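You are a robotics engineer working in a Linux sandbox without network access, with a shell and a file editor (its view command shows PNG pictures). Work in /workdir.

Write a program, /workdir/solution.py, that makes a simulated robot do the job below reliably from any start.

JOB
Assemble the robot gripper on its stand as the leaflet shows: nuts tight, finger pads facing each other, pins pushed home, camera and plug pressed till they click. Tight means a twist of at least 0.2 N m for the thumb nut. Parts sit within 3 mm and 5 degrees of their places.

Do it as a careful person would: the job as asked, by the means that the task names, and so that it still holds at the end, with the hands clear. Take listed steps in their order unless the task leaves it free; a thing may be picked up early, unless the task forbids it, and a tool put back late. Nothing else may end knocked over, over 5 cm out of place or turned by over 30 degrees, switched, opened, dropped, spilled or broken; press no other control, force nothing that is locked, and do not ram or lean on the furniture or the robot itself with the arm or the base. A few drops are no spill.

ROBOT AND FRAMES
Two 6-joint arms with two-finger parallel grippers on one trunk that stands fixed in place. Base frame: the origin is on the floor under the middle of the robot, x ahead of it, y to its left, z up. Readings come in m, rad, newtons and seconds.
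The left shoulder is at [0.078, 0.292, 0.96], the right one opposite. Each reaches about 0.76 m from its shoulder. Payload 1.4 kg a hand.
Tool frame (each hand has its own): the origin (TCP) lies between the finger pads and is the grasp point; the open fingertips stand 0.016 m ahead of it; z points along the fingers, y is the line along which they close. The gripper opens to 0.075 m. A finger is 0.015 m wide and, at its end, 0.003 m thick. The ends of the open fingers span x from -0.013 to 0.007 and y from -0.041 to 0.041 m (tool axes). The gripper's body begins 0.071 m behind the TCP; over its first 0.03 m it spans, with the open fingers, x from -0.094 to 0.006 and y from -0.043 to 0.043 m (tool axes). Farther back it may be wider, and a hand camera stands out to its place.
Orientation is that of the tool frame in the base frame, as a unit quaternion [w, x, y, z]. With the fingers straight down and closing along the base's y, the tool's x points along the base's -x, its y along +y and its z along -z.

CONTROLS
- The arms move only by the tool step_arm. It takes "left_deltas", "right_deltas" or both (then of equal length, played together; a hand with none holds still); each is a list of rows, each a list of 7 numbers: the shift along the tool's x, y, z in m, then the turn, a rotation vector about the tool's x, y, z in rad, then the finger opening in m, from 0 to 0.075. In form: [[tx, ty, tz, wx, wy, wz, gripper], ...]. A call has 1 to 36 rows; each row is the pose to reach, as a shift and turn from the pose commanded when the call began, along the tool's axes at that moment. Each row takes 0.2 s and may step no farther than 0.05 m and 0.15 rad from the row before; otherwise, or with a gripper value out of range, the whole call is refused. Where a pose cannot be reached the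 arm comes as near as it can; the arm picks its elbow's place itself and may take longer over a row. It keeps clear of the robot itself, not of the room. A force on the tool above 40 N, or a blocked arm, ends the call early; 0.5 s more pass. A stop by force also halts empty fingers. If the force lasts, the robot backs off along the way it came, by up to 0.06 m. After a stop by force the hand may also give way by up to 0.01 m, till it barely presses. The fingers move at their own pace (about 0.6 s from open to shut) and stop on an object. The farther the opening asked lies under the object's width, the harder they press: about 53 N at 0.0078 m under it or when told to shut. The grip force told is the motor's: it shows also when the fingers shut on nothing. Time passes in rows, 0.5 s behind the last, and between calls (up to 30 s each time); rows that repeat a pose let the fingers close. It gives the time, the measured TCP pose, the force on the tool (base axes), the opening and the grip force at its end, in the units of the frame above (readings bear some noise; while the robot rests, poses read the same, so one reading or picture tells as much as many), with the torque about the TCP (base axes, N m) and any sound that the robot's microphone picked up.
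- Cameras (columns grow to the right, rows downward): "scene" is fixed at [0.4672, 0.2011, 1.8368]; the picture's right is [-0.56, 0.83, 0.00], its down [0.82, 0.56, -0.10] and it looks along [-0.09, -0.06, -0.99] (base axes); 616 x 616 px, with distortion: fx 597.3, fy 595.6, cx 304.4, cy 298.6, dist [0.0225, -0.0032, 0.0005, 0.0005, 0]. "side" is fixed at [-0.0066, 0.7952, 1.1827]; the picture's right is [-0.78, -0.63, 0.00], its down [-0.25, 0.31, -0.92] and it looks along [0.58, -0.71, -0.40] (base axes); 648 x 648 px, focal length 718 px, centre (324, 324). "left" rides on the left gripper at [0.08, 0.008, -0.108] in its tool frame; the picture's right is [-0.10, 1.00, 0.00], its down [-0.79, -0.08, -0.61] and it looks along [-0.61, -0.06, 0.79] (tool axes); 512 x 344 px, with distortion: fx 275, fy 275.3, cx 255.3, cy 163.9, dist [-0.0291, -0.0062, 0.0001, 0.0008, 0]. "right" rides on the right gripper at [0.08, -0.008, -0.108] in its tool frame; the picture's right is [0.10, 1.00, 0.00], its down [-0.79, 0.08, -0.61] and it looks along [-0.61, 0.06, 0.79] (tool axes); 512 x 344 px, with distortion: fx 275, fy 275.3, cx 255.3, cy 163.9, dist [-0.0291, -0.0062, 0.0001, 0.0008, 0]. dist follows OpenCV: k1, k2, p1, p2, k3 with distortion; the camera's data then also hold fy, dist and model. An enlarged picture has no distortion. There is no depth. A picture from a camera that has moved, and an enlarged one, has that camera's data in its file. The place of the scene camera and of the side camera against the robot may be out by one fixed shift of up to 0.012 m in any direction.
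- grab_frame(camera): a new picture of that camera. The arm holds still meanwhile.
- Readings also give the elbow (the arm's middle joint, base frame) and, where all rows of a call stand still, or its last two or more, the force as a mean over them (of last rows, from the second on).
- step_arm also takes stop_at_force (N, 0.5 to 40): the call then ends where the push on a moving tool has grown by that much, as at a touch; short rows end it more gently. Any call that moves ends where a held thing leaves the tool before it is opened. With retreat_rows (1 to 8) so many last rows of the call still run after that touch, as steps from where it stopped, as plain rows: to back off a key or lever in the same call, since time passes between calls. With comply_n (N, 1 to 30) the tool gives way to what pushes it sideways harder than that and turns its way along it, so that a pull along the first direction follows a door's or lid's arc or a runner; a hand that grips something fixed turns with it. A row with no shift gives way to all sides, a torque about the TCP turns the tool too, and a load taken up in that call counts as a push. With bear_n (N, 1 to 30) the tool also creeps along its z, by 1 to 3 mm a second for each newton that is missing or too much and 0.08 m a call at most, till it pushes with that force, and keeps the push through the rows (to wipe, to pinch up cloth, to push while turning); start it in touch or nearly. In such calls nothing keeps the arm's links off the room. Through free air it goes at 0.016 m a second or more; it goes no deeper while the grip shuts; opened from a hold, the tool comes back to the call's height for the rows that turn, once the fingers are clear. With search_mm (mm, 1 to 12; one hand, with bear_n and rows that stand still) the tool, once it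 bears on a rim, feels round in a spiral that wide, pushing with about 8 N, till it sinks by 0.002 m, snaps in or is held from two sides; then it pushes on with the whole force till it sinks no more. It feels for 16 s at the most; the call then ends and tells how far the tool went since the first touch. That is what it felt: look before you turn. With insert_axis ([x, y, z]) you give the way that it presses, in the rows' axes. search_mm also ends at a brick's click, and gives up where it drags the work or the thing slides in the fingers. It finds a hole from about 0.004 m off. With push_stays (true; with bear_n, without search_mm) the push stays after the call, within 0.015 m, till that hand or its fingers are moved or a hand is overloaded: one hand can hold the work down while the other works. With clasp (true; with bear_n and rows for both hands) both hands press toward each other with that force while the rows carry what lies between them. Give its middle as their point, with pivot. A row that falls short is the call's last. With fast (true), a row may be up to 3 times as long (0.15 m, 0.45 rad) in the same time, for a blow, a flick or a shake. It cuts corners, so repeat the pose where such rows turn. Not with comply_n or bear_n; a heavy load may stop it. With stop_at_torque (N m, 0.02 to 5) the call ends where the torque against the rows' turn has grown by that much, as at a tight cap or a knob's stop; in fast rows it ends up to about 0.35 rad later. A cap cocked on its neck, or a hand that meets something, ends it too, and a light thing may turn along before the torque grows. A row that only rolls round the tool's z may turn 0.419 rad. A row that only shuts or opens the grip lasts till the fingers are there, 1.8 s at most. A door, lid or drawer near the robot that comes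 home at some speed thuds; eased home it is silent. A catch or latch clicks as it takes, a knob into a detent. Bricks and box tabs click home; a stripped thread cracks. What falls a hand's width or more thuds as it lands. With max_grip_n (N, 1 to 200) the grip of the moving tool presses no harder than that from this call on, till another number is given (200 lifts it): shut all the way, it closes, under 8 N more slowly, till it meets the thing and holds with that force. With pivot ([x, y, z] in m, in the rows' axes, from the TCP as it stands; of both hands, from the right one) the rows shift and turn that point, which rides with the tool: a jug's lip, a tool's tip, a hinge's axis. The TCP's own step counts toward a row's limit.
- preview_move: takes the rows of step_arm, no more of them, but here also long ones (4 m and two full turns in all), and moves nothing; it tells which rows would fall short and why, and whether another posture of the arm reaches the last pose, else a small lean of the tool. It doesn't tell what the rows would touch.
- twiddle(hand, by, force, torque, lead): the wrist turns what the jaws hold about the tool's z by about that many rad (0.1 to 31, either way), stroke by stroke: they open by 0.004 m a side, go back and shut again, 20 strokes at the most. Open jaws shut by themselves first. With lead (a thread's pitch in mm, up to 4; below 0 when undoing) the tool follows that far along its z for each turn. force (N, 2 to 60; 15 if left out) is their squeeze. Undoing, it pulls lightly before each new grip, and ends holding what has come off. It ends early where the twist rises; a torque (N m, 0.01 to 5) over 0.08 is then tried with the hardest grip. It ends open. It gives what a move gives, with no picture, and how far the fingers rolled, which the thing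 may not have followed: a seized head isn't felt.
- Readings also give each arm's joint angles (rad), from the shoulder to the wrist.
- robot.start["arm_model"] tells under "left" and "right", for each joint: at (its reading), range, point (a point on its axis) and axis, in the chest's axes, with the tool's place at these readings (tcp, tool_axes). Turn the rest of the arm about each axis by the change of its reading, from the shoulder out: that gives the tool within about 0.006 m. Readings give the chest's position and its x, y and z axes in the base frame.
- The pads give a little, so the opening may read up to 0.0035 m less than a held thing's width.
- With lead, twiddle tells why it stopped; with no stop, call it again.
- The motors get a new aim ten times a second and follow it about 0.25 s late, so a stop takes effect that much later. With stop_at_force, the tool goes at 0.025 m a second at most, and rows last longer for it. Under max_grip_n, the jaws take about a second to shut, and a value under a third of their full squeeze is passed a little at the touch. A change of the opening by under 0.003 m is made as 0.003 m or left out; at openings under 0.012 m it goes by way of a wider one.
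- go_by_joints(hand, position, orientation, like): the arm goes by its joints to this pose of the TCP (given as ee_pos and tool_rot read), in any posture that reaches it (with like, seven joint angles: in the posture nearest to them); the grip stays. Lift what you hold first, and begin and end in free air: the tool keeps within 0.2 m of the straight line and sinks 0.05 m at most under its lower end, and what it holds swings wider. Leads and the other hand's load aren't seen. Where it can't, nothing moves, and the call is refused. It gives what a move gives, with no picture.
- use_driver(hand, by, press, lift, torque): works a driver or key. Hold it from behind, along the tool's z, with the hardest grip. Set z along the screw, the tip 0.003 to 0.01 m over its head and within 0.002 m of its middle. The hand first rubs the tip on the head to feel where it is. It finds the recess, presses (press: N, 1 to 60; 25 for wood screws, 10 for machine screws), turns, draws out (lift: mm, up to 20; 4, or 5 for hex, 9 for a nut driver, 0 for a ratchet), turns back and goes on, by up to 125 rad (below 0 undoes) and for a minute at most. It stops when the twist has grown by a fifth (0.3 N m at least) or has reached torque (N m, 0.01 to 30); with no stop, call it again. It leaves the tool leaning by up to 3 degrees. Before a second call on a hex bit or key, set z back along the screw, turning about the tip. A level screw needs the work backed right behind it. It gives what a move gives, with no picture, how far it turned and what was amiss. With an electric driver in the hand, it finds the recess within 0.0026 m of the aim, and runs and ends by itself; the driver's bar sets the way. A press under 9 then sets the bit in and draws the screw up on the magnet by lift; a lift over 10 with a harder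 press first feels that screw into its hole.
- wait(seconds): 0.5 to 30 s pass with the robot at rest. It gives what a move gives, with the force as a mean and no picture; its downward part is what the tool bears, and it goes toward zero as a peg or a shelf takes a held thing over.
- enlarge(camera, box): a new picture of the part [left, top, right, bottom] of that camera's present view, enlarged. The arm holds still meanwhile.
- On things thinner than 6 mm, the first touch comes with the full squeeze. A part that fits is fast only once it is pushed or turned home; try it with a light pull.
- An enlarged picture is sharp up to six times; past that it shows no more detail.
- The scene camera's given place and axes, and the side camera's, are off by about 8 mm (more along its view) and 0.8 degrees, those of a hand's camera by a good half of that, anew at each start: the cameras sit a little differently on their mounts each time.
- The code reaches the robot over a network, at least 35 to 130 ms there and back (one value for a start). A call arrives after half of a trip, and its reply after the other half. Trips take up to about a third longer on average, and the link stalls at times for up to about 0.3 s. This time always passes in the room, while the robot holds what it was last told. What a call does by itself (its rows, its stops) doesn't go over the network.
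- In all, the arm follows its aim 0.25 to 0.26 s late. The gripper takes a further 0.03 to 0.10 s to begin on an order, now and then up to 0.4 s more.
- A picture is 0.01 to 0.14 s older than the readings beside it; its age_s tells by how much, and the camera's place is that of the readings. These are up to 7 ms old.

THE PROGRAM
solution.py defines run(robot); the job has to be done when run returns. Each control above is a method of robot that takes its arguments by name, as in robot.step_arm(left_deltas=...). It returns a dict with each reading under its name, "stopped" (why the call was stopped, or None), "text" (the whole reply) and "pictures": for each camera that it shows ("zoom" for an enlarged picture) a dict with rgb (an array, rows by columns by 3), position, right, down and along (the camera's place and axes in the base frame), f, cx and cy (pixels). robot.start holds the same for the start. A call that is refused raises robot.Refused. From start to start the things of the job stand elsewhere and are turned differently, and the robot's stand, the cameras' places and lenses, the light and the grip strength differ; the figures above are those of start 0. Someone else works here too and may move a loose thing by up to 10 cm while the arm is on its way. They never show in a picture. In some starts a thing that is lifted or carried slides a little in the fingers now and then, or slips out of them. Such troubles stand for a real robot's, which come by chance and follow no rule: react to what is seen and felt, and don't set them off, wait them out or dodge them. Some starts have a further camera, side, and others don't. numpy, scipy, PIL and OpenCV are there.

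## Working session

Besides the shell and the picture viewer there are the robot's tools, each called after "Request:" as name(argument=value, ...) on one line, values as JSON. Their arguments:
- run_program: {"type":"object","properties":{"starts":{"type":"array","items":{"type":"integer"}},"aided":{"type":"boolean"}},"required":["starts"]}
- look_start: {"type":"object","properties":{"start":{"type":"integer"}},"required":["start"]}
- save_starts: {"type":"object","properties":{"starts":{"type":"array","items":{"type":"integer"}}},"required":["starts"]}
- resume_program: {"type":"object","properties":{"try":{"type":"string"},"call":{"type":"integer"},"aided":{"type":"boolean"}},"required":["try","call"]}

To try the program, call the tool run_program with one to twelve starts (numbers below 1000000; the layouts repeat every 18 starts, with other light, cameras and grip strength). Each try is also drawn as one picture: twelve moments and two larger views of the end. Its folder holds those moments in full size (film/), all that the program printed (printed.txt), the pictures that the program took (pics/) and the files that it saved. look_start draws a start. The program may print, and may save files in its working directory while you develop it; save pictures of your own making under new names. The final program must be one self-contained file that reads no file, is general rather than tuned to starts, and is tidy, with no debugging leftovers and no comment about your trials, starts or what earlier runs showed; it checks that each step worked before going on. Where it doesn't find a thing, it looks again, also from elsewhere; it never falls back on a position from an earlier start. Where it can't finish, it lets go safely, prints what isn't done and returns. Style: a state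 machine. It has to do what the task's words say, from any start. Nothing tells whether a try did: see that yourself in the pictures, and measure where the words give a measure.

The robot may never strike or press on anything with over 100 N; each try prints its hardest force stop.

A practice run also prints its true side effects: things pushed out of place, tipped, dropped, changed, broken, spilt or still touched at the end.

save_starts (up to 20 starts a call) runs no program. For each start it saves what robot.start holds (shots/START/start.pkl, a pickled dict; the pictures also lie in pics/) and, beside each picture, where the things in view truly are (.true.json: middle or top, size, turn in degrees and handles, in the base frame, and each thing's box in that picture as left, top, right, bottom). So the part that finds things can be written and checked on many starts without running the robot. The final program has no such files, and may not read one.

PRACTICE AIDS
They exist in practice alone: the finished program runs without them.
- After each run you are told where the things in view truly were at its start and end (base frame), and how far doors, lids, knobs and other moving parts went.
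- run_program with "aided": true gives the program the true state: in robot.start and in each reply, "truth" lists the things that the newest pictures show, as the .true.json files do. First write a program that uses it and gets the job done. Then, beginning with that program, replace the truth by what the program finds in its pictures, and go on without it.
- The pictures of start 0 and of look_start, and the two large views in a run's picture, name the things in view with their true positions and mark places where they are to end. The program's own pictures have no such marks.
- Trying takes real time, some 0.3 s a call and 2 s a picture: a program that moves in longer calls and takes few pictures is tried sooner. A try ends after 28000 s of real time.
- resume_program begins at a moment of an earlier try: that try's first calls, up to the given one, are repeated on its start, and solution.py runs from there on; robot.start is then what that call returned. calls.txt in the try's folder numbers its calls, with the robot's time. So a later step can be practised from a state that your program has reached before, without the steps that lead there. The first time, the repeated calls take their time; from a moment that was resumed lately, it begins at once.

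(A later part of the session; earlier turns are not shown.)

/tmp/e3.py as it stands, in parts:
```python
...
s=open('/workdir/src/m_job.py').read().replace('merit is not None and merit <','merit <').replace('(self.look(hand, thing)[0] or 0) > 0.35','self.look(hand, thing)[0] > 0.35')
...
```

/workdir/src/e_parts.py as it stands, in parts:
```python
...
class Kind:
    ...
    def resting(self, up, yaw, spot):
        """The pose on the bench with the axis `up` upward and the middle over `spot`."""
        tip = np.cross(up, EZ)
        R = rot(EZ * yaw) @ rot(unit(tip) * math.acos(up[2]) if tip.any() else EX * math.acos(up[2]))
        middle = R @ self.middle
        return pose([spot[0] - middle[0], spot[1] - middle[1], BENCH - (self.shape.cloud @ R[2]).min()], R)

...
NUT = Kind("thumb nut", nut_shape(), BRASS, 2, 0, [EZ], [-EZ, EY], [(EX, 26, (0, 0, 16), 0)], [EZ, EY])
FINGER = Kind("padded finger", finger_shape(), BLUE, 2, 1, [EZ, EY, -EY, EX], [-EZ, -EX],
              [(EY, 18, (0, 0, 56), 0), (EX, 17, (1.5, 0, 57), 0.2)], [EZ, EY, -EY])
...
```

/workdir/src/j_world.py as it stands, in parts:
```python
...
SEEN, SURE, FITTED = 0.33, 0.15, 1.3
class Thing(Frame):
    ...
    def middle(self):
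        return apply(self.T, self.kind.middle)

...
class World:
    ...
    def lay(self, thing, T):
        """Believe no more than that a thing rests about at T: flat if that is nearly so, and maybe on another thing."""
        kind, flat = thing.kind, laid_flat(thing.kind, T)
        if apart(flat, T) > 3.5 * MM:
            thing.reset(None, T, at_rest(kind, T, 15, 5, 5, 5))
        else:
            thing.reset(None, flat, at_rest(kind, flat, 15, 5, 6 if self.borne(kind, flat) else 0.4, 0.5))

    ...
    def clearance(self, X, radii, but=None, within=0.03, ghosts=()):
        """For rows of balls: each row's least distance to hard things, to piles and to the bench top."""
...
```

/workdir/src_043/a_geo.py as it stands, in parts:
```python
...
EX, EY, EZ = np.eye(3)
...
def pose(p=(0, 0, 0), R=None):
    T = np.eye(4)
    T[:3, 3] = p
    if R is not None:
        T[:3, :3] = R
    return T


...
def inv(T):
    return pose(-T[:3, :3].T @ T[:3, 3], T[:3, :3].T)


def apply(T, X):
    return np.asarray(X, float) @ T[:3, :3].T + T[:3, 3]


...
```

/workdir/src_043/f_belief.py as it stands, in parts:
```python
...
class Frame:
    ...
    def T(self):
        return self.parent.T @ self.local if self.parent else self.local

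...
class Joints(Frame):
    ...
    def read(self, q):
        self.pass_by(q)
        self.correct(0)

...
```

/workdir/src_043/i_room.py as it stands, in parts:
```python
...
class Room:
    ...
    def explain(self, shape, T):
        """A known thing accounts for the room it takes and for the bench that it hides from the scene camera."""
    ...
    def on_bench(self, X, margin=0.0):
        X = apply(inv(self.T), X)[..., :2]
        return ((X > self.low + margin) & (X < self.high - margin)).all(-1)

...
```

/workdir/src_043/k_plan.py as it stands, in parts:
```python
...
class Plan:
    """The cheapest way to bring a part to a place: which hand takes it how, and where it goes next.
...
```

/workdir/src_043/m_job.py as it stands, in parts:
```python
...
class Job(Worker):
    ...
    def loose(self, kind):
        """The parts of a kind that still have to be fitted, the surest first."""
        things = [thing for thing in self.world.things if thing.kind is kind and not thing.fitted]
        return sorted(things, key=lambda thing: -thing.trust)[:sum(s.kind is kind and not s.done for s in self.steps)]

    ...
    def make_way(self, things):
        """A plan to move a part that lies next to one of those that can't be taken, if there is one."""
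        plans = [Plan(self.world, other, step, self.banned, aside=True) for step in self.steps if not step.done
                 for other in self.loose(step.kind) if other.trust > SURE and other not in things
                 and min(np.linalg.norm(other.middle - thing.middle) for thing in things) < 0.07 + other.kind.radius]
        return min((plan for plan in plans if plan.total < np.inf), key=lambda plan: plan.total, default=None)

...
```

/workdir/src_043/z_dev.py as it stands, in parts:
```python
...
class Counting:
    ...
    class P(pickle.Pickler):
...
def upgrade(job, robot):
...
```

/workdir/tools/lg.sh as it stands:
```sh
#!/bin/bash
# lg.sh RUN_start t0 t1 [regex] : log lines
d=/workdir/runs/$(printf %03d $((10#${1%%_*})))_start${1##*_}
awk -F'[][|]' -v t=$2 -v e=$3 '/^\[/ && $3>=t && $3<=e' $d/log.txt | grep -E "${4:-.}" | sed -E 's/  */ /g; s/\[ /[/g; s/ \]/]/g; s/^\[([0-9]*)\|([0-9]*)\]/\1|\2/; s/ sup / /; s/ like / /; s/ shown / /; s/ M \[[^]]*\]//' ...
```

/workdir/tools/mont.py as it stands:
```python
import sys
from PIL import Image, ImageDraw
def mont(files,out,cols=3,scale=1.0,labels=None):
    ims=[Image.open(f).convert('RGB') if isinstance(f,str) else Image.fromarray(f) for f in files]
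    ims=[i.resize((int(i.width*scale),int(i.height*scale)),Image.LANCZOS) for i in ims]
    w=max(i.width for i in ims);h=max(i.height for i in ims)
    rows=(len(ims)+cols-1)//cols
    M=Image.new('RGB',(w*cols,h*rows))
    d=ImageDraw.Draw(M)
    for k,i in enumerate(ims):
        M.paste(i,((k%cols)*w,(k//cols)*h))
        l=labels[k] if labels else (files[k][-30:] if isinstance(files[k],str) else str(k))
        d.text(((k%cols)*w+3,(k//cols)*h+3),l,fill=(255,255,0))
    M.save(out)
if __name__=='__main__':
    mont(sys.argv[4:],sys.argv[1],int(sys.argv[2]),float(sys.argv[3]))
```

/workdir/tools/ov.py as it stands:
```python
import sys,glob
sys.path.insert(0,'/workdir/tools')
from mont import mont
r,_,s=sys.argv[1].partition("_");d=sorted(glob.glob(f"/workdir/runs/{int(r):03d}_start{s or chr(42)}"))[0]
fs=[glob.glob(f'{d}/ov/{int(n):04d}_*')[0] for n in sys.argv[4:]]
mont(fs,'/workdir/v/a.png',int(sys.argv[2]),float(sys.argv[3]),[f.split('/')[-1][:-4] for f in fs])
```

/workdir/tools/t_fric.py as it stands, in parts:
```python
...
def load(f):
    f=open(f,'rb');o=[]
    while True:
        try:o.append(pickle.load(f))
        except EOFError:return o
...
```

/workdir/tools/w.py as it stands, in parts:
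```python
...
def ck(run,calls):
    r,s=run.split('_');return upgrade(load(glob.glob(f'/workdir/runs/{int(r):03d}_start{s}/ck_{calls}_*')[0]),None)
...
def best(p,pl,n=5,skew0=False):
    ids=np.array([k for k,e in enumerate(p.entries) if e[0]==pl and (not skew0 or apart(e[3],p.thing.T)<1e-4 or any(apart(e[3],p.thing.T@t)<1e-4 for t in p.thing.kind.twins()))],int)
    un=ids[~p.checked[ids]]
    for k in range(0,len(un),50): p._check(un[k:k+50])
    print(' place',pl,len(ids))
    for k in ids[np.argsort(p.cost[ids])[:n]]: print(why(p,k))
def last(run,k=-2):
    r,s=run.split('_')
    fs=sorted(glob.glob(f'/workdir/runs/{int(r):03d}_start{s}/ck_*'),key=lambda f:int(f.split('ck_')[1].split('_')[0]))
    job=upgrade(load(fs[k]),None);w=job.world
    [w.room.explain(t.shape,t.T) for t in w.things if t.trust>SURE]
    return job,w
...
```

```bash
cd /workdir; export OMP_NUM_THREADS=1; cat > /tmp/a.py <<'E'
exec(open('/workdir/tools/w.py').read())
job=ck('47_153',945);w=job.world
step=[s for s in job.steps if not s.done][0]
t=job.loose(NUT)[0]
p=Plan(w,t,step)
place, hand, grasp = np.array([entry[:3] for entry in p.entries]).T
def tab(m):
    G=p.grasps.pose[grasp[m]];ang=np.degrees(np.arctan2(G[:,2,0],-G[:,2,2])).round()
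    return {(int(h),int(a)):round(float(p.cost[m][(ang==a)&(hand[m]==h)].min()),1) for h in (0,1) for a in np.unique(ang[hand[m]==h])}
print(tab(place==0));print(tab(place==1));
up=np.array([False,False]+[P.poses[0][2,2]>0.9 for P in p.places[2:]])
print('up',tab(up[place]));print('lying',tab(~up[place]&(place>1)))
G=p.grasps.pose;ang=np.degrees(np.arctan2(G[:,2,0],-G[:,2,2])).round()
print({int(a):int((ang==a).sum()) for a in np.unique(ang)})
E
python3 /tmp/a.py | tail -28; cat src/b_kin.py
```

```text
{(0, -110): 21.9, (0, -100): 20.7, (0, -90): 20.1, (0, -80): 12.0, (0, -70): 11.2, (0, -60): 10.8, (0, 40): 1.3, (0, 50): 1.1, (0, 60): 1.1, (0, 70): 0.9, (0, 80): 1.0, (0, 90): 1.0, (0, 100): 0.9, (0, 110): 2.0, (0, 120): 11.0, (1, -140): 1.1, (1, -130): 1.1, (1, -120): 1.0, (1, -110): 0.9, (1, -100): 1.0, (1, -90): 1.0, (1, -80): 1.0, (1, -70): 1.0, (1, -60): 1.3, (1, 40): 10.7, (1, 50): 3.9, (1, 60): 1.9, (1, 70): 1.1, (1, 80): 1.0, (1, 90): 0.9, (1, 100): 1.0, (1, 110): 0.9, (1, 120): 1.0}
{(0, -70): 5.3, (0, -60): 4.0, (0, -50): 2.9, (0, -40): 1.9, (1, -70): 5.3, (1, -60): 4.0, (1, -50): 2.9, (1, -40): 1.9, (1, -30): 1.1, (1, -20): 0.5}
up {(0, -50): 2.3, (0, -40): 2.2, (0, -30): 2.1, (0, -20): 2.1, (0, -10): 2.0, (0, 0): 2.0, (0, 10): 2.0, (0, 20): 2.1, (0, 30): 2.1, (1, -50): 2.3, (1, -40): 2.2, (1, -30): 2.1, (1, -20): 2.1, (1, -10): 2.0, (1, 0): 2.0, (1, 10): 2.0, (1, 20): 2.1, (1, 30): 2.1}
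lying {(0, -140): 2.4, (0, -130): 2.3, (0, -120): 2.3, (0, -110): 2.2, (0, -100): 2.1, (0, -90): 2.0, (0, -80): 2.1, (0, -70): 2.2, (0, -60): 2.2, (0, 40): 2.4, (0, 50): 2.3, (0, 60): 2.3, (0, 70): 2.2, (0, 80): 2.1, (0, 90): 2.0, (0, 100): 2.1, (0, 110): 2.2, (0, 120): 2.2, (1, -140): 2.4, (1, -130): 2.3, (1, -120): 2.3, (1, -110): 2.2, (1, -100): 2.1, (1, -90): 2.0, (1, -80): 2.1, (1, -70): 2.2, (1, -60): 2.2, (1, 40): 2.4, (1, 50): 2.3, (1, 60): 2.3, (1, 70): 2.2, (1, 80): 2.1, (1, 90): 2.0, (1, 100): 2.1, (1, 110): 2.2, (1, 120): 2.2}
{-170: 10, -160: 10, -150: 10, -140: 10, -130: 10, -120: 10, -110: 10, -100: 10, -90: 10, -80: 10, -70: 10, -60: 10, -50: 10, -40: 10, -30: 10, -20: 10, -10: 10, 0: 10, 10: 10, 20: 10, 30: 10, 40: 10, 50: 10, 60: 10, 70: 10, 80: 10, 90: 10, 100: 10, 110: 10, 120: 10, 130: 10, 140: 10, 150: 10, 160: 10, 170: 10, 180: 10}


# ---------------------------------------------------------------- kinematics

class Kinematics:
    """Closed-form kinematics of one arm, with its sizes taken from the robot's arm model."""

    JOINTS = [0, 1, 3, 4, 5, 6]
    INWARD = 1.25

    def __init__(self, model, chest):
        P = np.array(model["point"]) + chest
        A = np.array(model["axis"])
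        at = np.array(model["at"])
        tool = np.array(model["tool_axes"]).T
        self.range = np.array(model["range"])[self.JOINTS]
        self.range[0, 1] = min(self.range[0, 1], self.INWARD)
        self.foot = P[0]
        self.side = float(np.sign(A[0][2]))
        self.shoulder = (np.hypot(*(P[1] - P[0])[:2]), P[1][2])
        self.upper = np.linalg.norm(P[3] - P[1])
        self.fore = np.linalg.norm(P[4] - P[3])
        out = np.array([math.cos(self.side * at[0]), math.sin(self.side * at[0]), 0])
        self.crook = at[1] + at[3] - math.atan2((P[4] - P[3]) @ out, (P[4] - P[3])[2])
        self.range[2, 0] = self.crook + 0.15
        wrist = P[5] + A[5] * ((P[6] - P[5]) @ A[5])
        self.link = np.linalg.norm(wrist - P[4])
        self.reach = tool.T @ (np.array(model["tcp"]) + chest - wrist)

    def frames(self, q):
        """Shoulder, elbow, wrist pitch point, wrist centre and tool pose for joint angles."""
        q0, q1, q2, q3, q4, q5 = np.moveaxis(np.asarray(q, float)[..., None], -2, 0)
        c, s = np.cos(self.side * q0), np.sin(self.side * q0)
        out, across = EX * c + EY * s, EY * c - EX * s

        def way(a):
            return out * np.sin(a) + EZ * np.cos(a)

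        shoulder = np.array([*self.foot[:2], self.shoulder[1]]) + out * self.shoulder[0]
        elbow = shoulder + self.upper * way(q1)
        pitch = elbow + self.fore * way(q1 + q2 - self.crook)
        link, x = way(q1 + q2 + q3), way(q1 + q2 + q3 + math.pi / 2)
        wrist = pitch + self.link * link
        z = link * np.sin(q4) + self.side * across * np.cos(q4)
        y = across * np.sin(q4) - self.side * link * np.cos(q4)
        c, s = np.cos(self.side * q5), np.sin(self.side * q5)
        T = np.zeros(z.shape[:-1] + (4, 4))
        T[..., :3, :3] = np.stack([c * x + s * y, c * y - s * x, z], -1)
        T[..., :3, 3], T[..., 3, 3] = wrist + T[..., :3, :3] @ self.reach, 1
        return shoulder, elbow, pitch, wrist, T

    def jacobian(self, q):
        """How the tool moves in its own frame with each joint."""
        T, *others = self.frames(q + 1e-5 * np.eye(7, 6, -1))[-1]
        return np.array([difference(T, other) for other in others]).T * 1e5

    def solve(self, T, offsets=0.0):
        """Joint angles for tool poses, and how far inside its limits the arm stays (rad; below 0: out of reach).

        A nearly straight elbow or wrist counts as a limit too, since the arm then neither moves nor feels well.
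        """
        R = T[..., :3, :3]
        wrist = T[..., :3, 3] - R @ self.reach - [*self.foot[:2], self.shoulder[1]]
        az = np.arctan2(wrist[..., 1], wrist[..., 0])
        c, s = np.cos(az), np.sin(az)
        total = np.arctan2(R[..., 0, 2] * c + R[..., 1, 2] * s, R[..., 2, 2]) % (2 * math.pi)
        q4 = np.arccos(np.clip(self.side * (R[..., 1, 2] * c - R[..., 0, 2] * s), -1, 1))
        r = np.hypot(wrist[..., 0], wrist[..., 1]) - self.shoulder[0] - self.link * np.sin(total)
        h = wrist[..., 2] - self.link * np.cos(total)
        k = (r * r + h * h - self.upper ** 2 - self.fore ** 2) / (2 * self.upper * self.fore)
        bend = np.arccos(np.clip(k, -1, 1))
        q1 = np.arctan2(r, h) - np.arctan2(self.fore * np.sin(bend), self.upper + self.fore * np.cos(bend))
        q2 = bend + self.crook
        x = np.stack([c * np.cos(total), s * np.cos(total), -np.sin(total)], -1)
        q5 = self.side * np.arctan2(-(x * R[..., 1]).sum(-1), (x * R[..., 0]).sum(-1))
        q = np.stack([self.side * az, q1, q2, total - q1 - q2, q4, q5], -1) - offsets
        room = np.minimum(q - self.range[:, 0], self.range[:, 1] - q).min(-1)
        elbow = np.where(k < 1, np.minimum(bend, q[..., 2] - self.crook), 1 - k)
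        return q, np.minimum(room, (np.minimum(elbow, math.pi / 2 - np.abs(q[..., 4] - math.pi / 2)) - 0.25) / 2)
```

```bash
cd /workdir; export OMP_NUM_THREADS=1; cat > tools/landed.py <<'E'
# plans for parts that have landed anywhere: landed.py KIND n [seed]
exec(open('/workdir/tools/w.py').read())
names=sys.argv[1].split(',');n=int(sys.argv[2]);rng=np.random.default_rng(int(sys.argv[3]) if len(sys.argv)>3 else 0)
runs=sorted(d for d in glob.glob('/workdir/runs/043_start*'))
UP={'+z':EZ,'-z':-EZ,'+y':EY,'-y':-EY,'+x':EX,'-x':-EX}
def states(d,kind):
    fs=sorted(glob.glob(d+'/ck_*choose*'),key=lambda f:int(f.split('ck_')[1].split('_')[0]))
    ok=[]
    for f in fs:
        job=upgrade(load(f),None);todo=[s for s in job.steps if not s.done]
        if todo and todo[0].kind is kind: ok.append(job)
    return ok
for name in names:
    name,*only=name.split(':')
    kind=globals()[name];res={}
    for i in range(n):
        d=runs[rng.integers(len(runs))];ok=states(d,kind);job=ok[rng.integers(len(ok))];w=job.world
        [w.room.explain(t.shape,t.T) for t in w.things if t.trust>SURE]
        thing=job.loose(kind)[0];todo=[s for s in job.steps if not s.done and s.kind is kind]
        for lab,up in UP.items():
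            if not any((up==u).all() for u in kind.rests+kind.rare_rests) or only and lab not in only: continue
            for _ in range(200):
                spot=apply(w.stand.T,[rng.uniform(-.22,.22),rng.uniform(-.16,.08),0]);T=kind.resting(up,rng.uniform(0,6.3),spot)
                X=apply(T,kind.shape.cloud)
                if w.room.on_bench(X,0.003).all() and min(w.clearance(X[None],0.0,thing)[:2])>0.001: break
            else: continue
            w.lay(thing,T);t0=time.time()
            p=min((Plan(w,thing,s) for s in todo),key=lambda p:p.total)
            tag=f'{p.total:.0f}' + ('' if p.total==np.inf or p.final else '*')
            if p.total==np.inf:
                job.banned=[];tag+='(way)' if job.make_way([thing]) else f"[{d.split('start')[1]} {apply(inv(w.stand.T),thing.middle)[:2].round(2)}]"
            res.setdefault(lab,[]).append(tag)
    for lab in res: print(name,lab,' '.join(res[lab]),flush=True)
E
time timeout 560 python3 tools/landed.py NUT,FINGER,BODY,SPACER 6; cat src/a_geo.py | grep -A6 'def apart'
```

```text
NUT +z 6 2 2 3 2 51*
NUT -z inf(way) inf(way) inf(way) inf[114 [ 0.17 -0.15]] inf[123 [-0.18 -0.02]] inf(way)
NUT +y 9* 9* 10* 7 8 14*
FINGER +z 1 1 0 1 1 19*
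FINGER -z inf(way) inf[134 [-0.19 -0.08]] inf(way) inf(way) inf(way) inf(way)
FINGER +y 10* 6 2 7* 3 inf[111 [-0.08  0.03]]
FINGER -y 16* 11* 2 7* 7* inf(way)
FINGER +x 26* 7* 21 8 7* 7*
FINGER -x inf(way) inf[134 [-0.16 -0.06]] inf[134 [-0.    0.07]] inf[110 [ 0.04 -0.08]] inf[116 [-0.08  0.08]] inf(way)
BODY +z 0 0 0 0 0 0
BODY +y 5* 29* 2 5* 1 4
SPACER +z 2 4 2 2 2 3
SPACER +y inf(way) inf(way) inf(way) inf(way) inf(way) inf(way)
real	2m40.871s
user	2m30.900s
sys	0m2.689s
```

```bash
cd /workdir; export OMP_NUM_THREADS=1; cat src/a_geo.py | sed -n 15,73p; cat > /tmp/a.py <<'E'
exec(open('/workdir/tools/w.py').read())
src=open('/workdir/tools/landed.py').read();exec(src[src.index('def states'):src.index('for name in names')])
job=states('/workdir/runs/043_start134',FINGER)[0];w=job.world
thing=job.loose(FINGER)[0];todo=[s for s in job.steps if not s.done and s.kind is FINGER]
for up in (EX,-EX):
  for yaw in (0,2,4):
    w.lay(thing,FINGER.resting(up,yaw,apply(w.stand.T,[-.16,-.06,0])))
    print(up,yaw,thing.T[2].round(3),[round(Plan(w,thing,s).total,1) for s in todo])
p=Plan(w,thing,todo[0])
place, hand, grasp = np.array([entry[:3] for entry in p.entries]).T
def tab(m):
    m=m&(np.abs(p.grasps.pose[grasp][:,1,1])>0.9)
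    G=p.grasps.pose[grasp[m]];ang=np.degrees(np.arctan2(G[:,0,2],-G[:,2,2])).round();sg=G[:,1,1].round()
    return {(int(h),int(a)):round(float(p.cost[m][(ang==a)&(sg==h)].min()),1) for h in (-1,1) for a in np.unique(ang[sg==h])}
print(tab(place==0));print(tab(place==1));
up=np.array([False,False]+[P.poses[0][2,2]>0.9 for P in p.places[2:]])
print('up',tab(up[place]))
E
python3 /tmp/a.py
```

```text
# ---------------------------------------------------------------- poses (4 x 4 matrices)

def unit(v):
    v = np.asarray(v, float)
    return v / (np.linalg.norm(v) + 1e-12)


def rot(v):
    return cv2.Rodrigues(np.asarray(v, float).reshape(3, 1))[0]


def rotvec(R):
    return Rotation.from_matrix(R[:3, :3]).as_rotvec()


def angle(R):
    return math.acos(min(1.0, max(-1.0, (R[0, 0] + R[1, 1] + R[2, 2] - 1) / 2)))


def pose(p=(0, 0, 0), R=None):
    T = np.eye(4)
    T[:3, 3] = p
    if R is not None:
        T[:3, :3] = R
    return T


def turned(v, about=(0, 0, 0)):
    """The motion that turns by the rotation vector v about a point."""
    R = rot(v)
    return pose(np.asarray(about, float) - R @ np.asarray(about, float), R)


def inv(T):
    return pose(-T[:3, :3].T @ T[:3, 3], T[:3, :3].T)


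def apply(T, X):
    return np.asarray(X, float) @ T[:3, :3].T + T[:3, 3]


def between(A, B, s):
    """The pose a share s of the way from A to B."""
    return pose(A[:3, 3] + s * (B[:3, 3] - A[:3, 3]), A[:3, :3] @ rot(s * rotvec(A[:3, :3].T @ B[:3, :3])))


def heading(v):
    return math.atan2(v[1], v[0])


def quat(T):
    x, y, z, w = Rotation.from_matrix(T[:3, :3]).as_quat()
    return [float(w), float(x), float(y), float(z)]


def hand_down(yaw):
    """Tool axes with the fingers down and the camera trailing the heading `yaw`."""
    return rot(EZ * yaw) @ np.diag([-1.0, 1.0, -1.0])
[1. 0. 0.] 0 [1.    0.    0.    0.727] [np.float64(7.3), np.float64(2.6)]
[1. 0. 0.] 2 [1.    0.    0.    0.727] [np.float64(42.0), np.float64(22.8)]
[1. 0. 0.] 4 [1.    0.    0.    0.727] [np.float64(25.3), np.float64(12.2)]
[-1. -0. -0.] 0 [-1.    0.    0.    0.73] [np.float64(15.7), np.float64(27.6)]
[-1. -0. -0.] 2 [-1.    0.    0.    0.73] [np.float64(1.7), np.float64(5.2)]
[-1. -0. -0.] 4 [-1.    0.    0.    0.73] [np.float64(2.2), np.float64(9.1)]
{(-1, 40): 0.9, (-1, 50): 1.3, (-1, 60): 0.4, (-1, 70): 0.4, (-1, 80): 0.3, (-1, 90): 1.0, (-1, 100): 1.0, (-1, 110): 0.6, (-1, 120): 0.6, (1, 60): 0.6, (1, 70): 0.6, (1, 80): 0.4, (1, 90): 1.0, (1, 100): 1.5, (1, 110): 3.9, (1, 120): 10.3, (1, 130): 14.0, (1, 140): 22.0}
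{(-1, -90): 2.2, (-1, -80): 1.7, (-1, -70): 0.9, (-1, -60): 0.5, (-1, -50): 1.1, (-1, -10): 8.0, (-1, 0): 0.9, (-1, 10): 0.2, (-1, 20): 0.0, (-1, 30): 0.1, (-1, 40): 0.2, (-1, 50): 0.4, (-1, 60): 1.5, (-1, 70): 11.0, (1, 0): 0.2, (1, 10): 0.0, (1, 20): 0.0, (1, 30): 0.1, (1, 40): 0.2, (1, 50): 0.3, (1, 60): 1.4, (1, 70): 10.8}
up {}
```

```bash
cd /workdir; export OMP_NUM_THREADS=1; python3 tools/landed.py FINGER:-x:+x 8 1;  cat > /tmp/a.py <<'E'
exec(open('/workdir/tools/w.py').read())
src=open('/workdir/tools/landed.py').read();exec(src[src.index('def states'):src.index('for name in names')])
job=states('/workdir/runs/043_start134',FINGER)[-1];w=job.world
thing=job.loose(FINGER)[0];todo=[s for s in job.steps if not s.done and s.kind is FINGER]
for up in (EX,-EX):
  for yaw in (0,2,4):
    w.lay(thing,FINGER.resting(up,yaw,apply(w.stand.T,[-.16,-.06,0])))
    print(up,yaw,thing.T[2].round(3),[round(Plan(w,thing,s).total,1) for s in todo])
p=Plan(w,thing,todo[0])
for pl in (0,1): best(p,pl,1)
place, hand, grasp = np.array([entry[:3] for entry in p.entries]).T
def tab(m):
    m=m&(np.abs(p.grasps.pose[grasp][:,1,1])>0.9)
    G=p.grasps.pose[grasp[m]];ang=np.degrees(np.arctan2(G[:,0,2],-G[:,2,2])).round();sg=G[:,1,1].round()
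    return {(int(h),int(a)):round(float(p.cost[m][(ang==a)&(sg==h)].min()),1) for h in (-1,1) for a in np.unique(ang[sg==h])}
print(tab(place==0));print(tab(place==1));
up=np.array([False,False]+[P.poses[0][2,2]>0.9 for P in p.places[2:]])
print('up',tab(up[place]))
E
python3 /tmp/a.py
```

```text
FINGER +x inf[117 [ 0.2  -0.13]] 2 inf(way) 8 2 inf[113 [0.16 0.05]] 6* 9*
FINGER -x inf[117 [-0.08 -0.06]] 4 9* 53 9* inf[113 [0.1  0.04]] 2 5*
[1. 0. 0.] 0 [1.    0.    0.    0.727] [np.float64(6.8)]
[1. 0. 0.] 2 [1.    0.    0.    0.727] [np.float64(41.5)]
[1. 0. 0.] 4 [1.    0.    0.    0.727] [np.float64(24.7)]
[-1. -0. -0.] 0 [-1.    0.    0.    0.73] [np.float64(27.9)]
[-1. -0. -0.] 2 [-1.    0.    0.    0.73] [np.float64(5.6)]
[-1. -0. -0.] 4 [-1.    0.    0.    0.73] [np.float64(9.8)]
 place 0 342
   pl0 left cost 0.2 g 0.3 z [-0. -0. -1.] room 0.66 hard 34.8 thumb nut pile 141.0 top 2.9
 place 1 175
   pl1 right cost 0.3 g 0.0 z [-0.    0.77 -0.64] room 0.24 hard 11.8 padded finger pile 119.9 top 152.7
{(-1, 40): 4.1, (-1, 50): 1.6, (-1, 60): 0.4, (-1, 70): 0.4, (-1, 80): 0.2, (-1, 90): 0.2, (-1, 100): 0.2, (-1, 110): 0.3, (-1, 120): 0.6, (1, 60): 1032.4, (1, 70): 1.0, (1, 80): 0.4, (1, 90): 1.0, (1, 100): 1.5, (1, 110): 3.9, (1, 120): 10.3, (1, 130): 14.1, (1, 140): 22.0}
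{(-1, -70): 1017.0, (-1, -60): 1006.5, (-1, -50): 4.8, (-1, -40): 3.4, (-1, -30): 2.7, (-1, -20): 1.9, (-1, -10): 0.9, (-1, 0): 3.1, (1, -70): 1012.5, (1, -60): 1002.3, (1, -50): 1002.1, (1, -40): 1003.0, (1, -30): 1003.0, (1, -20): 1001.8, (1, -10): 1.9, (1, 0): 5.7, (1, 50): 0.3, (1, 60): 0.4, (1, 70): 1.1, (1, 80): 4.1, (1, 90): 4.8}
up {(-1, -60): 2.4, (-1, -50): 2.3, (-1, -40): 2.2, (-1, -30): 2.1, (-1, -20): 2.0, (-1, -10): 2.0, (-1, 0): 2.0, (-1, 10): 2.0, (-1, 20): 2.0, (-1, 30): 2.1, (-1, 40): 2.2, (-1, 50): 2.3, (-1, 60): 2.5, (1, -60): 2.5, (1, -50): 2.3, (1, -40): 2.2, (1, -30): 2.1, (1, -20): 2.0, (1, -10): 2.0, (1, 0): 2.0, (1, 10): 2.0, (1, 20): 2.0, (1, 30): 2.1, (1, 40): 2.2, (1, 50): 2.3, (1, 60): 2.4}
```

```bash
cd /workdir; export OMP_NUM_THREADS=1; W=150 tools/lg.sh 47_156 1260 9000 'PLAN|DROP|MISHAP|cand .* [a-z]|examine|ring' | head -70
```

```text
746|1263 examine thumb nut 0.45 sur 0 0.44 [0. 0.3 0.1 -0.2 0. 0.]
746|1263 ring 0.29 0.23 58
746|1263 STATE bring
747|1266 DROP thumb nut row 6 of 7 at [0.563 0.142 0.851]
750|1268 MISHAP the thumb nut has left the hand 
760|1291 cand scene nut 0.73 [0.562 0.146]
764|1300 examine thumb nut 0.47 sur 1 0.47 [-0. 0.1 -0.1 0.1 0.1 -2.4]
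764|1300 ring 1.0 0.02 60
768|1307 examine thumb nut 0.71 sur 1 0.73 [0.2 -0.3 -0.4 0. 0.1 -4.4]
768|1307 ring 0.77 0.21 61
772|1442 PLAN thumb nut left 3.4 True take [-0.034 -0.643 -0.765] leave [0.324 -0.555 -0.766] [0.555 0.115 0.791]
778|1462 examine thumb nut 0.59 sur 1 0.62 [0.1 0.6 0.3 0. -0.1 1.1]
778|1462 ring 0.5 0.3 61
791|1475 examine thumb nut 0.43 sur 0 0.42 [-0. -0.5 0.2 0.1 -0. 0.]
791|1475 ring 0.28 0.32 58
791|1475 STATE bring
793|1481 examine thumb nut 0.41 sur 0 0.41 [0.1 0.1 -0.1 -0.1 0.1 -0.]
793|1481 ring 0.28 0.24 58
798|1488 examine thumb nut 0.36 sur 0 0.37 [0. 0. -0. -0.1 0.2 -0.]
798|1488 ring 0.28 0.34 58
912|1949 PLAN padded finger left 4.8 False take [-0.076 0.501 -0.862] leave [-0.005 0.5 -0.866] [0.483 0.306 0.72]
918|1966 examine padded finger 0.56 sur 0 0.67 [0.2 0.1 -0.4 -0.4 -0.3 -1.8]
930|1979 examine padded finger 0.63 sur 1 0.62 [0.1 -0. 1.1 -0.1 -0. 0.]
932|1982 examine padded finger 0.62 sur 0 0.72 [-0.1 -0.1 -4.9 0.1 -0. 0.]
943|1995 examine padded finger 0.69 sur 1 0.70 [-0. -0. 0.1 -0. 0. 0.]
953|2042 PLAN padded finger left 4.4 False take [0.004 -0. -1.] leave [0. 0. -1.] [0.483 0.306 0.72]
958|2063 examine padded finger 0.59 sur 1 0.59 [-0. 0. -0.1 0. 0. 0.1]
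967|2074 examine padded finger 0.35 sur 0 0.35 [-0.1 0. 0.2 0.1 -0.1 0.]
969|2077 examine padded finger 0.37 sur 0 0.37 [-0.1 0. 0.1 0.1 -0. 0.]
979|2089 examine padded finger 0.56 sur 0 0.56 [-0.1 0. 0.1 -0. -0. -0.1]
985|2121 PLAN padded finger left 4.4 False take [0.003 -0. -1.] leave [0. 0. -1.] [0.483 0.306 0.72]
990|2139 examine padded finger 0.58 sur 1 0.59 [-0.2 0. 0.1 0. 0.1 -0.1]
1002|2151 examine padded finger 0.37 sur 0 0.40 [-0.3 0.1 0.7 0.1 -0.2 -0.]
1002|2151 DROP padded finger row 0 of 1 at [0.484 0.307 0.788]
1005|2155 MISHAP the padded finger has left the hand 
1017|2178 cand scene finger 0.49 [0.36 0.292] | finger 0.49 [0.454 0.318] | finger 0.35 [0.363 0.327]
1022|2185 examine padded finger 0.60 sur 2 0.36 [0.2 -0.2 -5.9 -0.1 -0.2 -0.]
1028|2247 PLAN padded finger left 7.2 False take [-0.17 0.035 -0.985] leave [-0.174 -0.002 -0.985] [0.473 0.246 0.72]
1034|2269 examine padded finger 0.67 sur 0 0.78 [-0.5 -0.1 -0.2 -0.2 0.5 -0.6]
1042|2279 examine padded finger 0.41 sur 3 0.45 [0.1 -0.1 -0.5 0. 0.7 0.]
1043|2282 DROP padded finger row 3 of 6 at [0.467 0.28 0.813]
1046|2285 MISHAP the padded finger has left the hand 
1058|2302 examine padded finger 0.34 sur 7 0.15 [11.7 6.3 60.4 -67.7 -73.3 64.6]
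1064|2309 examine padded finger 0.06 sur 0 0.37 [7.8 20. 4.1 5.5 -10.9 87.9]
1071|2329 cand scene finger 0.60 [0.46 0.248] | finger 0.48 [0.36 0.291] | finger 0.38 [0.609 0.181]
1076|2335 examine padded finger 0.40 sur 1 0.59 [0.1 -0.7 4.6 -0.1 -0.1 0.3]
1082|2395 PLAN padded finger left 13.7 False take [0.008 -0.012 -1.] leave [-0. -0. -1.] [0.52 0.257 0.729]
1088|2416 examine padded finger 0.65 sur 2 0.57 [0. 1.1 -6.5 0.8 0. -0.5]
1097|2426 examine padded finger 0.60 sur 1 0.60 [0. -0.1 -0.1 0.1 0. 0.1]
1099|2428 examine padded finger 0.63 sur 0 0.63 [0. -0.1 -0.1 0. 0. 0.1]
1107|2436 examine padded finger 0.68 sur 1 0.51 [-0.1 0.3 -9. 0.4 0.2 -0.2]
1113|2523 PLAN padded finger left 19.3 False take [-0.34 -0.05 -0.939] leave [-0.003 0.342 -0.94] [0.483 0.302 0.729]
1119|2545 examine padded finger 0.60 sur 1 0.65 [-0.2 0.2 -0. -0. 0.4 -0.6]
1128|2555 examine padded finger 0.60 sur 1 0.59 [0. -0. 0.1 0.6 0. -0.2]
1130|2561 examine padded finger 0.67 sur 0 0.67 [0. -0.2 0. -0.2 -0. -0.]
1137|2568 examine padded finger 0.71 sur 3 0.73 [0. 0.4 -0.1 0. -0. -0.]
1144|2621 PLAN padded finger left 14.9 False take [-0.009 0.34 -0.94] leave [0.295 0.174 -0.94] [0.474 0.301 0.729]
1150|2646 examine padded finger 0.66 sur 1 0.67 [-0. -0.4 -0.3 -0. 0. -0.2]
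1161|2655 examine padded finger 0.45 sur 2 0.39 [0.4 2.7 2.6 1.1 -0.4 0.]
1163|2659 examine padded finger 0.46 sur 1 0.47 [-0. -1. -0.9 -0.3 0.1 -0.1]
1171|2667 examine padded finger 0.58 sur 2 0.59 [-0. -0.3 -0.2 -0.1 0. -0.1]
1178|2717 PLAN padded finger left 9.8 False take [-0.001 0.01 -1.] leave [0. 0. -1.] [0.417 0.197 0.729]
1184|2734 examine padded finger 0.55 sur 1 0.62 [-0. 0.1 1.4 -0.2 0.1 -0.3]
1195|2742 examine padded finger 0.53 sur 1 0.60 [0. 0.7 1.9 6.2 -0.1 -0.2]
1197|2745 examine padded finger 0.57 sur 0 0.61 [-0.1 -2.3 0. -2.2 0.1 -0.1]
1206|2754 examine padded finger 0.63 sur 0 0.66 [0. -0.1 1. -0.2 -0. 0.1]
1213|2782 PLAN padded finger left 7.8 False take [-0.168 -0.298 -0.94] leave [-0.168 -0.298 -0.94] [0.398 0.047 0.729]
1219|2795 examine padded finger 0.61 sur 1 0.60 [-0. 0.1 0. 0. 0.1 -0.1]
1228|2803 examine padded finger 0.73 sur 1 0.76 [0. 0.2 -0.9 -0. -0.1 0.1]
1230|2806 examine padded finger 0.72 sur 1 0.75 [0.1 1.6 -0.3 -0.3 -0.1 0.2]
```

View /workdir/runs/047_start156/film.png

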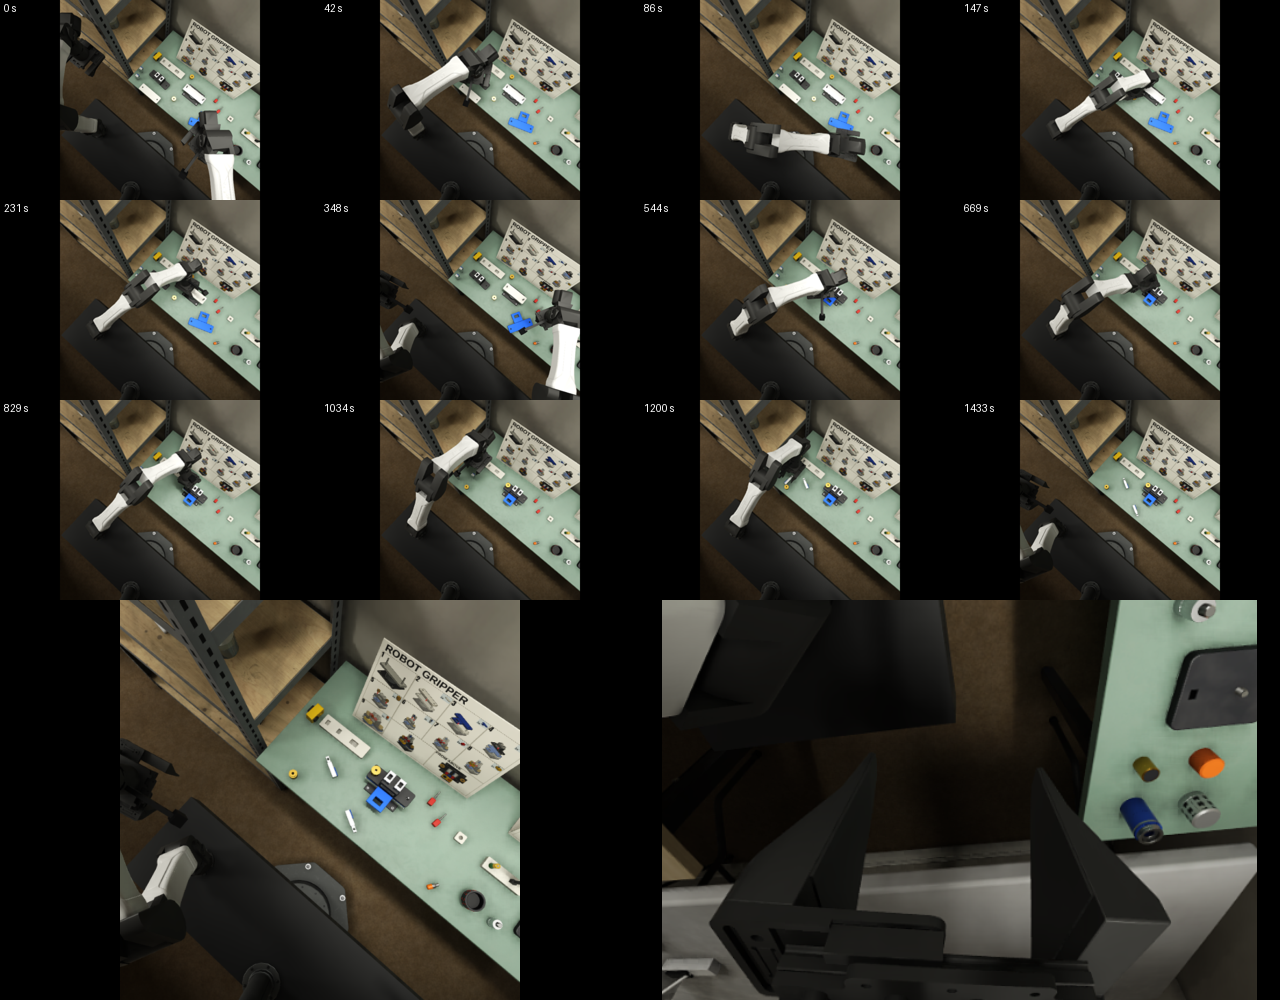

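```bash
cd /workdir; export OMP_NUM_THREADS=1; cat > /tmp/a.py <<'E'
exec(open('/workdir/tools/w.py').read())
for run in ('47_156','47_160','47_161','47_151'):
    job,w=last(run,-3)
    todo=[s for s in job.steps if not s.done]
    print(run,todo[0].kind.name,todo[0].tries,[(t.middle.round(3),t.T[2,:3].round(2),round(t.trust,2),round(Plan(w,t,todo[0]).total,1)) for t in job.loose(todo[0].kind)])
E
python3 /tmp/a.py; W=150 tools/lg.sh 47_160 3390 9000 'PLAN|DROP|MISHAP|cand .* [a-z]|examine|ring' | head -30; echo;  W=150 tools/lg.sh 47_161 4000 9000 'PLAN|DROP|MISHAP|cand .* [a-z]|examine|ring|STATE (back|put|with|rec|regr)' | tail -60
```

```text
47_156 thumb nut 19 [(array([0.411, 0.298, 0.733]), array([-0., -0., -1.]), np.float64(3.59), inf)]
47_160 padded finger 19 [(array([0.609, 0.159, 0.728]), array([ 1.  , -0.  , -0.01]), 7.72, inf)]
47_161 wrist camera 7 []
47_151 spacer plate 19 [(array([0.435, 0.111, 0.726]), array([-0.  ,  0.01,  1.  ]), np.float64(37.07), np.float64(2.6))]
1581|3393 examine padded finger 0.71 sur 3 0.71 [-0. -0.2 0.1 1.1 -0. -0.3]
1581|3393 STATE bring
1582|3397 DROP padded finger row 11 of 12 at [0.522 -0.026 0.917]
1585|3400 MISHAP the padded finger has left the hand 
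1606|3442 cand scene finger 0.81 [0.493 0.007] | finger 0.55 [0.56 0.087] | finger 0.40 [0.598 -0.14] | finger 0.35 [0.62 0.029]
1611|3447 examine padded finger 0.13 sur 4 0.45 [15.2 12. -11.6 13.8 -4.3 -91.5]
1617|3453 examine padded finger 0.15 sur 0 0.18 [-22.5 39.4 49.1 92.2 -30.1 106.]
1624|3463 examine padded finger 0.14 sur 1 0.15 [0. 5.1 67.7 174.9 0. -0.1]
1629|3469 examine padded finger 0.39 sur 9 0.20 [-24.8 22. 60.1 83.5 -53.8 98.3]
1637|3479 examine padded finger 0.11 sur 1 0.45 [25.7 -8.4 0.8 -5.2 -21.1 24.1]
1650|3493 cand left finger 0.34 [0.546 0.087]
1658|3518 examine padded finger 0.27 sur 6 0.21 [-7.1 59.6 30.2 85.8 -5.2 2.7]
1664|3524 examine padded finger 0.06 sur 12 0.22 [-15.5 -21.7 30.7 -90.7 -0. -0.9]
1683|3547 cand left finger 0.30 [0.476 0.009]
1688|3561 cand left finger 0.46 [0.557 0.106]
1690|3569 cand left finger 0.44 [0.442 -0.018]
1695|3577 examine padded finger 0.16 sur 3 0.26 [-14.4 7.7 69.1 -166.2 -68.5 0.2]
1701|3584 examine padded finger 0.29 sur 7 0.24 [8.1 8.1 94.7 -176.2 -5.7 2.3]
1718|3615 cand left finger 0.31 [0.574 0.112]
1727|3640 examine padded finger 0.15 sur 1 0.41 [1. 0.8 68.9 -129.3 -122.4 10.2]
1739|3661 cand scene finger 0.73 [0.367 0.068] | finger 0.63 [0.608 0.159] | finger 0.51 [0.728 0.332] | finger 0.38 [0.399 0.332]
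1748|3669 examine padded finger 0.46 sur 3 0.41 [-5. 3.3 0.3 4.7 8.1 -4.]
1753|3674 examine padded finger 0.52 sur 0 0.36 [-5.4 1.4 -0.9 2.1 8. -3.7]
1759|3682 examine padded finger 0.68 sur 0 0.69 [-0.9 1.2 0.4 1.1 0.6 2.8]
1764|3692 PLAN padded finger right 4.2 True take [0.217 -0.308 -0.926] leave [0.022 0.866 -0.499] [0.523 -0.057 0.83]
1810|3728 PLAN padded finger right 2.3 True take [0.224 -0.303 -0.926] leave [0.022 0.866 -0.499] [0.523 -0.057 0.83]
1816|3734 examine padded finger 0.48 sur 7 0.47 [-6. 0.6 -1.7 0.7 7.7 -2.8]
1827|3742 examine padded finger 0.66 sur 1 0.66 [-0.3 0.1 1.1 -0.1 -0.3 0.]
1827|3742 STATE bring
1829|3747 examine padded finger 0.58 sur 1 0.59 [0.3 -0.1 -1. -0. 0.2 0.1]

2084|4007 cand scene pin 0.84 [0.359 -0.196]
2089|4013 examine lock pin 0.64 sur 0 0.66 [0. 0.3 0.2 -0.2 0.1 0.1]
2094|4025 PLAN lock pin right 3.7 True take [0.36 -0.339 -0.869] leave [0.356 -0.353 -0.866] [0.52 -0.106 0.842]
2100|4035 examine lock pin 0.67 sur 1 0.75 [-0.2 -0.4 -0.9 0.3 0. -0.2]
2113|4045 examine lock pin 0.65 sur 1 0.68 [0.1 0.6 1.7 -0.6 0. 0.]
2113|4045 STATE bring
2115|4049 examine lock pin 0.78 sur 0 0.78 [0.1 0.3 0.9 -0.3 -0. 0.]
2123|4055 examine lock pin 0.72 sur 0 0.74 [0. 0.3 0.9 -0.4 0. 0.]
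2154|4089 STATE regrip
2154|4091 PLAN regrip right 3.2 [0.547 -0.549 -0.632]
2187|4124 PLAN lock pin right 7.0 False take [-0.002 -0.002 -1.] leave [0. -0. -1.] [0.299 -0.063 0.727]
2193|4131 examine lock pin 0.62 sur 1 0.64 [-0.3 0.4 0.1 0.1 0.5 -0.]
2202|4137 examine lock pin 0.83 sur 1 0.79 [0. 0.4 0.4 -0.4 0. 0.]
2204|4142 examine lock pin 0.80 sur 0 0.81 [0. 0.3 0.4 -0.5 0.1 0.]
2211|4150 examine lock pin 0.64 sur 0 0.65 [0. 0.2 0. 0.1 -0. -0.1]
2218|4157 PLAN lock pin right 2.3 True take [-0.1 0.326 -0.94] leave [0.244 -0.241 -0.939] [0.496 -0.13 0.842]
2223|4166 examine lock pin 0.64 sur 3 0.68 [0.3 -0.2 -0. -0. -0.6 0.2]
2236|4176 examine lock pin 0.88 sur 0 0.87 [-0. 0.3 -0.1 1. 0. -0.]
2236|4176 STATE bring
2238|4185 examine lock pin 0.81 sur 0 0.80 [-0. 0. -0.1 -0.5 0. 0.]
2243|4189 examine lock pin 0.78 sur 0 0.76 [0.1 -1. 0.6 1.5 0. -0.]
2274|4226 PLAN wrist camera left 9.8 False take [-0.056 -0.336 -0.94] leave [-0.241 -0.243 -0.94] [0.384 -0.024 0.736]
2282|4239 examine wrist camera 0.01 sur 0 0.28 [-9.3 -8. 23.9 -7.8 124.2 124.]
2320|4292 cand left camera 0.37 [0.427 0.003]
2329|4315 examine wrist camera 0.21 sur 6 0.21 [-1.6 -2.9 1.4 2.4 3.6 -7.7]
2378|4408 cand left camera 0.27 [0.429 0.007]
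2382|4416 examine wrist camera 0.16 sur 3 0.21 [-1.1 1. 24.1 0.2 168.7 -14.3]
2499|4605 cand right camera 0.34 [0.427 0.005]
2504|4610 examine wrist camera 0.29 sur 6 0.19 [2.1 -0.3 -0.1 -13.4 3.2 168.4]
2522|4628 cand right camera 0.38 [0.426 0.003]
2527|4634 examine wrist camera 0.18 sur 5 0.20 [0.2 -0.8 2. 5.9 -4.8 -6.9]
2639|4839 cand left camera 0.44 [0.514 -0.321]
2645|4848 examine wrist camera 0.05 sur 2 0.16 [-0. 0. 25.5 0.5 -144.8 -106.9]
2775|5010 cand left camera 0.30 [0.429 0.008]
2779|5013 examine wrist camera 0.16 sur 0 0.20 [-1.4 1. 24.1 168.7 -0.9 16.3]
2900|5170 cand right camera 0.31 [0.426 0.005]
2905|5174 examine wrist camera 0.27 sur 9 0.20 [0.8 -1.9 1.5 -1.2 -10.6 -12.3]
2922|5188 cand right camera 0.38 [0.426 0.003]
2927|5192 examine wrist camera 0.20 sur 5 0.16 [-0.3 -10.8 11.3 -83.8 3.9 -6.4]
3037|5339 cand left camera 0.44 [0.515 -0.321]
3043|5346 examine wrist camera 0.03 sur 1 0.14 [-0.5 -3.3 24.2 -0.4 143.9 108.2]
```

```bash
cd /workdir; export OMP_NUM_THREADS=1; W=150 tools/lg.sh 47_161 4220 4640 'fit.*camera' | head -14; W=150 tools/lg.sh 47_151 400 900 'fit.*camera' | head; W=150 tools/lg.sh 47_148 689 900 'fit.*left.*brack|fit.*right.*brack' | head -3
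```

```text
2271|4221 fit#1089 scene camera4 0.01 0.38 253 sur 0 z5.9 d [0. -0. -0. -0. -0. 0.] sd 0.3 0.3
2282|4239 fit#1094 left camera4 0.01 0.44 240 sur 0 z3.2 d [0. -0. 0. 0. -0. -0.] sd 0.4 0.3
2320|4292 fit#1122 left camera13 0.50 0.56 227 sur 0 z2.3 d [-0. 0. -0. 0.1 0. 0.] sd 21.8 8.7
2329|4316 fit#1125 left camera13 0.27 0.60 234 sur 6 z3.0 d [0.6 0.9 0.1 0.4 -1. -0.1] sd 1.3 1.3
2342|4328 fit#1139 left camera13 0.10 0.49 278 sur 2 z4.2 d [-0.4 -1.1 0.9 0.5 0.5 0.5] sd 1.3 1.4
2378|4408 fit#1151 left camera13 0.64 0.44 93 sur 0 z2.9 d [-0.3 0.8 -0.4 0.7 0.2 0.3] sd 21.8 8.7
2382|4416 fit#1154 left camera13 0.24 0.44 262 sur 3 z2.9 d [-0.1 1.1 -0.8 0.1 -0.4 -0.] sd 4.8 2.2
2500|4606 fit#1193 right camera13 0.61 0.47 139 sur 0 z2.2 d [1.5 1.1 -1. -0.7 0.8 0.8] sd 21.8 8.7
2504|4610 fit#1196 right camera13 0.41 0.51 224 sur 6 z3.1 d [-2.5 -2.4 1.4 1.1 -0.8 -1.4] sd 1.7 1.6
2516|4618 fit#1207 right camera13 0.32 0.50 254 sur 9 z4.5 d [-2.9 -2.9 1.9 0.5 -1.3 -1.7] sd 1.6 1.6
2523|4629 fit#1208 right camera13 0.51 0.57 228 sur 0 z2.3 d [-0.1 -0. 0.1 0.2 0.4 0.1] sd 21.8 8.7
2527|4635 fit#1211 right camera13 0.24 0.57 230 sur 5 z3.2 d [0.2 0.3 0.5 1.5 -0.6 -0.1] sd 1.7 1.5
247|437 fit#113 scene camera14 0.43 0.93 212 sur 0 z5.9 d [0. 0.1 -0. 0.4 -0. -0.] sd 21.2 5.1
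251|443 fit#116 left camera14 0.06 0.73 301 sur 0 z2.8 d [-0. 0. 0.3 0. 0. -0.] sd 0.8 0.8
261|450 fit#125 left camera14 0.05 0.73 294 sur 0 z5.3 d [0. 0. 0.1 0. -0.1 -0.] sd 0.6 0.7
287|541 fit#135 left camera14 0.49 0.80 249 sur 0 z2.7 d [-0.2 0.6 -0.1 -0.2 -0.2 0.8] sd 21.8 8.7
292|546 fit#138 left camera14 0.11 0.69 253 sur 1 z4.0 d [-0.4 0.7 -0.3 -0.1 0. -0.4] sd 1.6 1.8
302|556 fit#146 left camera14 0.04 0.38 204 sur 0 z4.6 d [0.2 -0.4 0.1 0. 0. 0.1] sd 1.6 1.8
325|631 fit#147 scene camera14 0.37 0.93 256 sur 0 z5.9 d [0. 0.1 -0. 0.4 -0. -0.] sd 21.2 5.1
330|641 fit#149 left camera14 0.06 0.73 297 sur 1 z2.8 d [-0. 0. 0.4 -0. 0. -0.] sd 0.8 0.8
343|651 fit#160 left camera14 0.04 0.66 282 sur 0 z5.9 d [0. 0. -0.1 0. -0. -0.] sd 0.6 0.7
366|736 fit#171 left camera14 0.22 0.61 215 sur 1 z3.1 d [8. 0.9 0.3 2. 1.3 -3.6] sd 21.8 8.7
397|719 fit#204 left bracket13 0.77 1.00 381 sur 0 z1.4 d [0.1 0. -0.1 0.2 -0.2 0.] sd 21.4 5.1
402|726 fit#207 left bracket13 0.71 1.00 686 sur 3 z2.1 d [0.3 1. 0. -0.1 0.2 -0.] sd 1.1 0.6
418|755 fit#221 left bracket13 0.69 1.00 633 sur 3 z2.0 d [-0.2 0.5 0.2 -0.1 -0.2 0.1] sd 1.0 0.3
```

```bash
cd /workdir; export OMP_NUM_THREADS=1; python3 tools/ov.py 47_161 3 0.8 1125 1196 1207; mv v/a.png v/a1.png; python3 tools/ov.py 47_151 3 0.8 116 135 138; mv v/a.png v/a2.png; python3 tools/ov.py 47_148 3 0.8 204 207 221;  python3 -c "
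import cv2,numpy as np
ims=[cv2.imread(f'/workdir/v/{n}.png') for n in ('a1','a2','a')]
W=max(i.shape[1] for i in ims)
cv2.imwrite('/workdir/v/a.png',np.vstack([np.pad(i,((0,0),(0,W-i.shape[1]),(0,0))) for i in ims]))"
```

```text
(no output)
```

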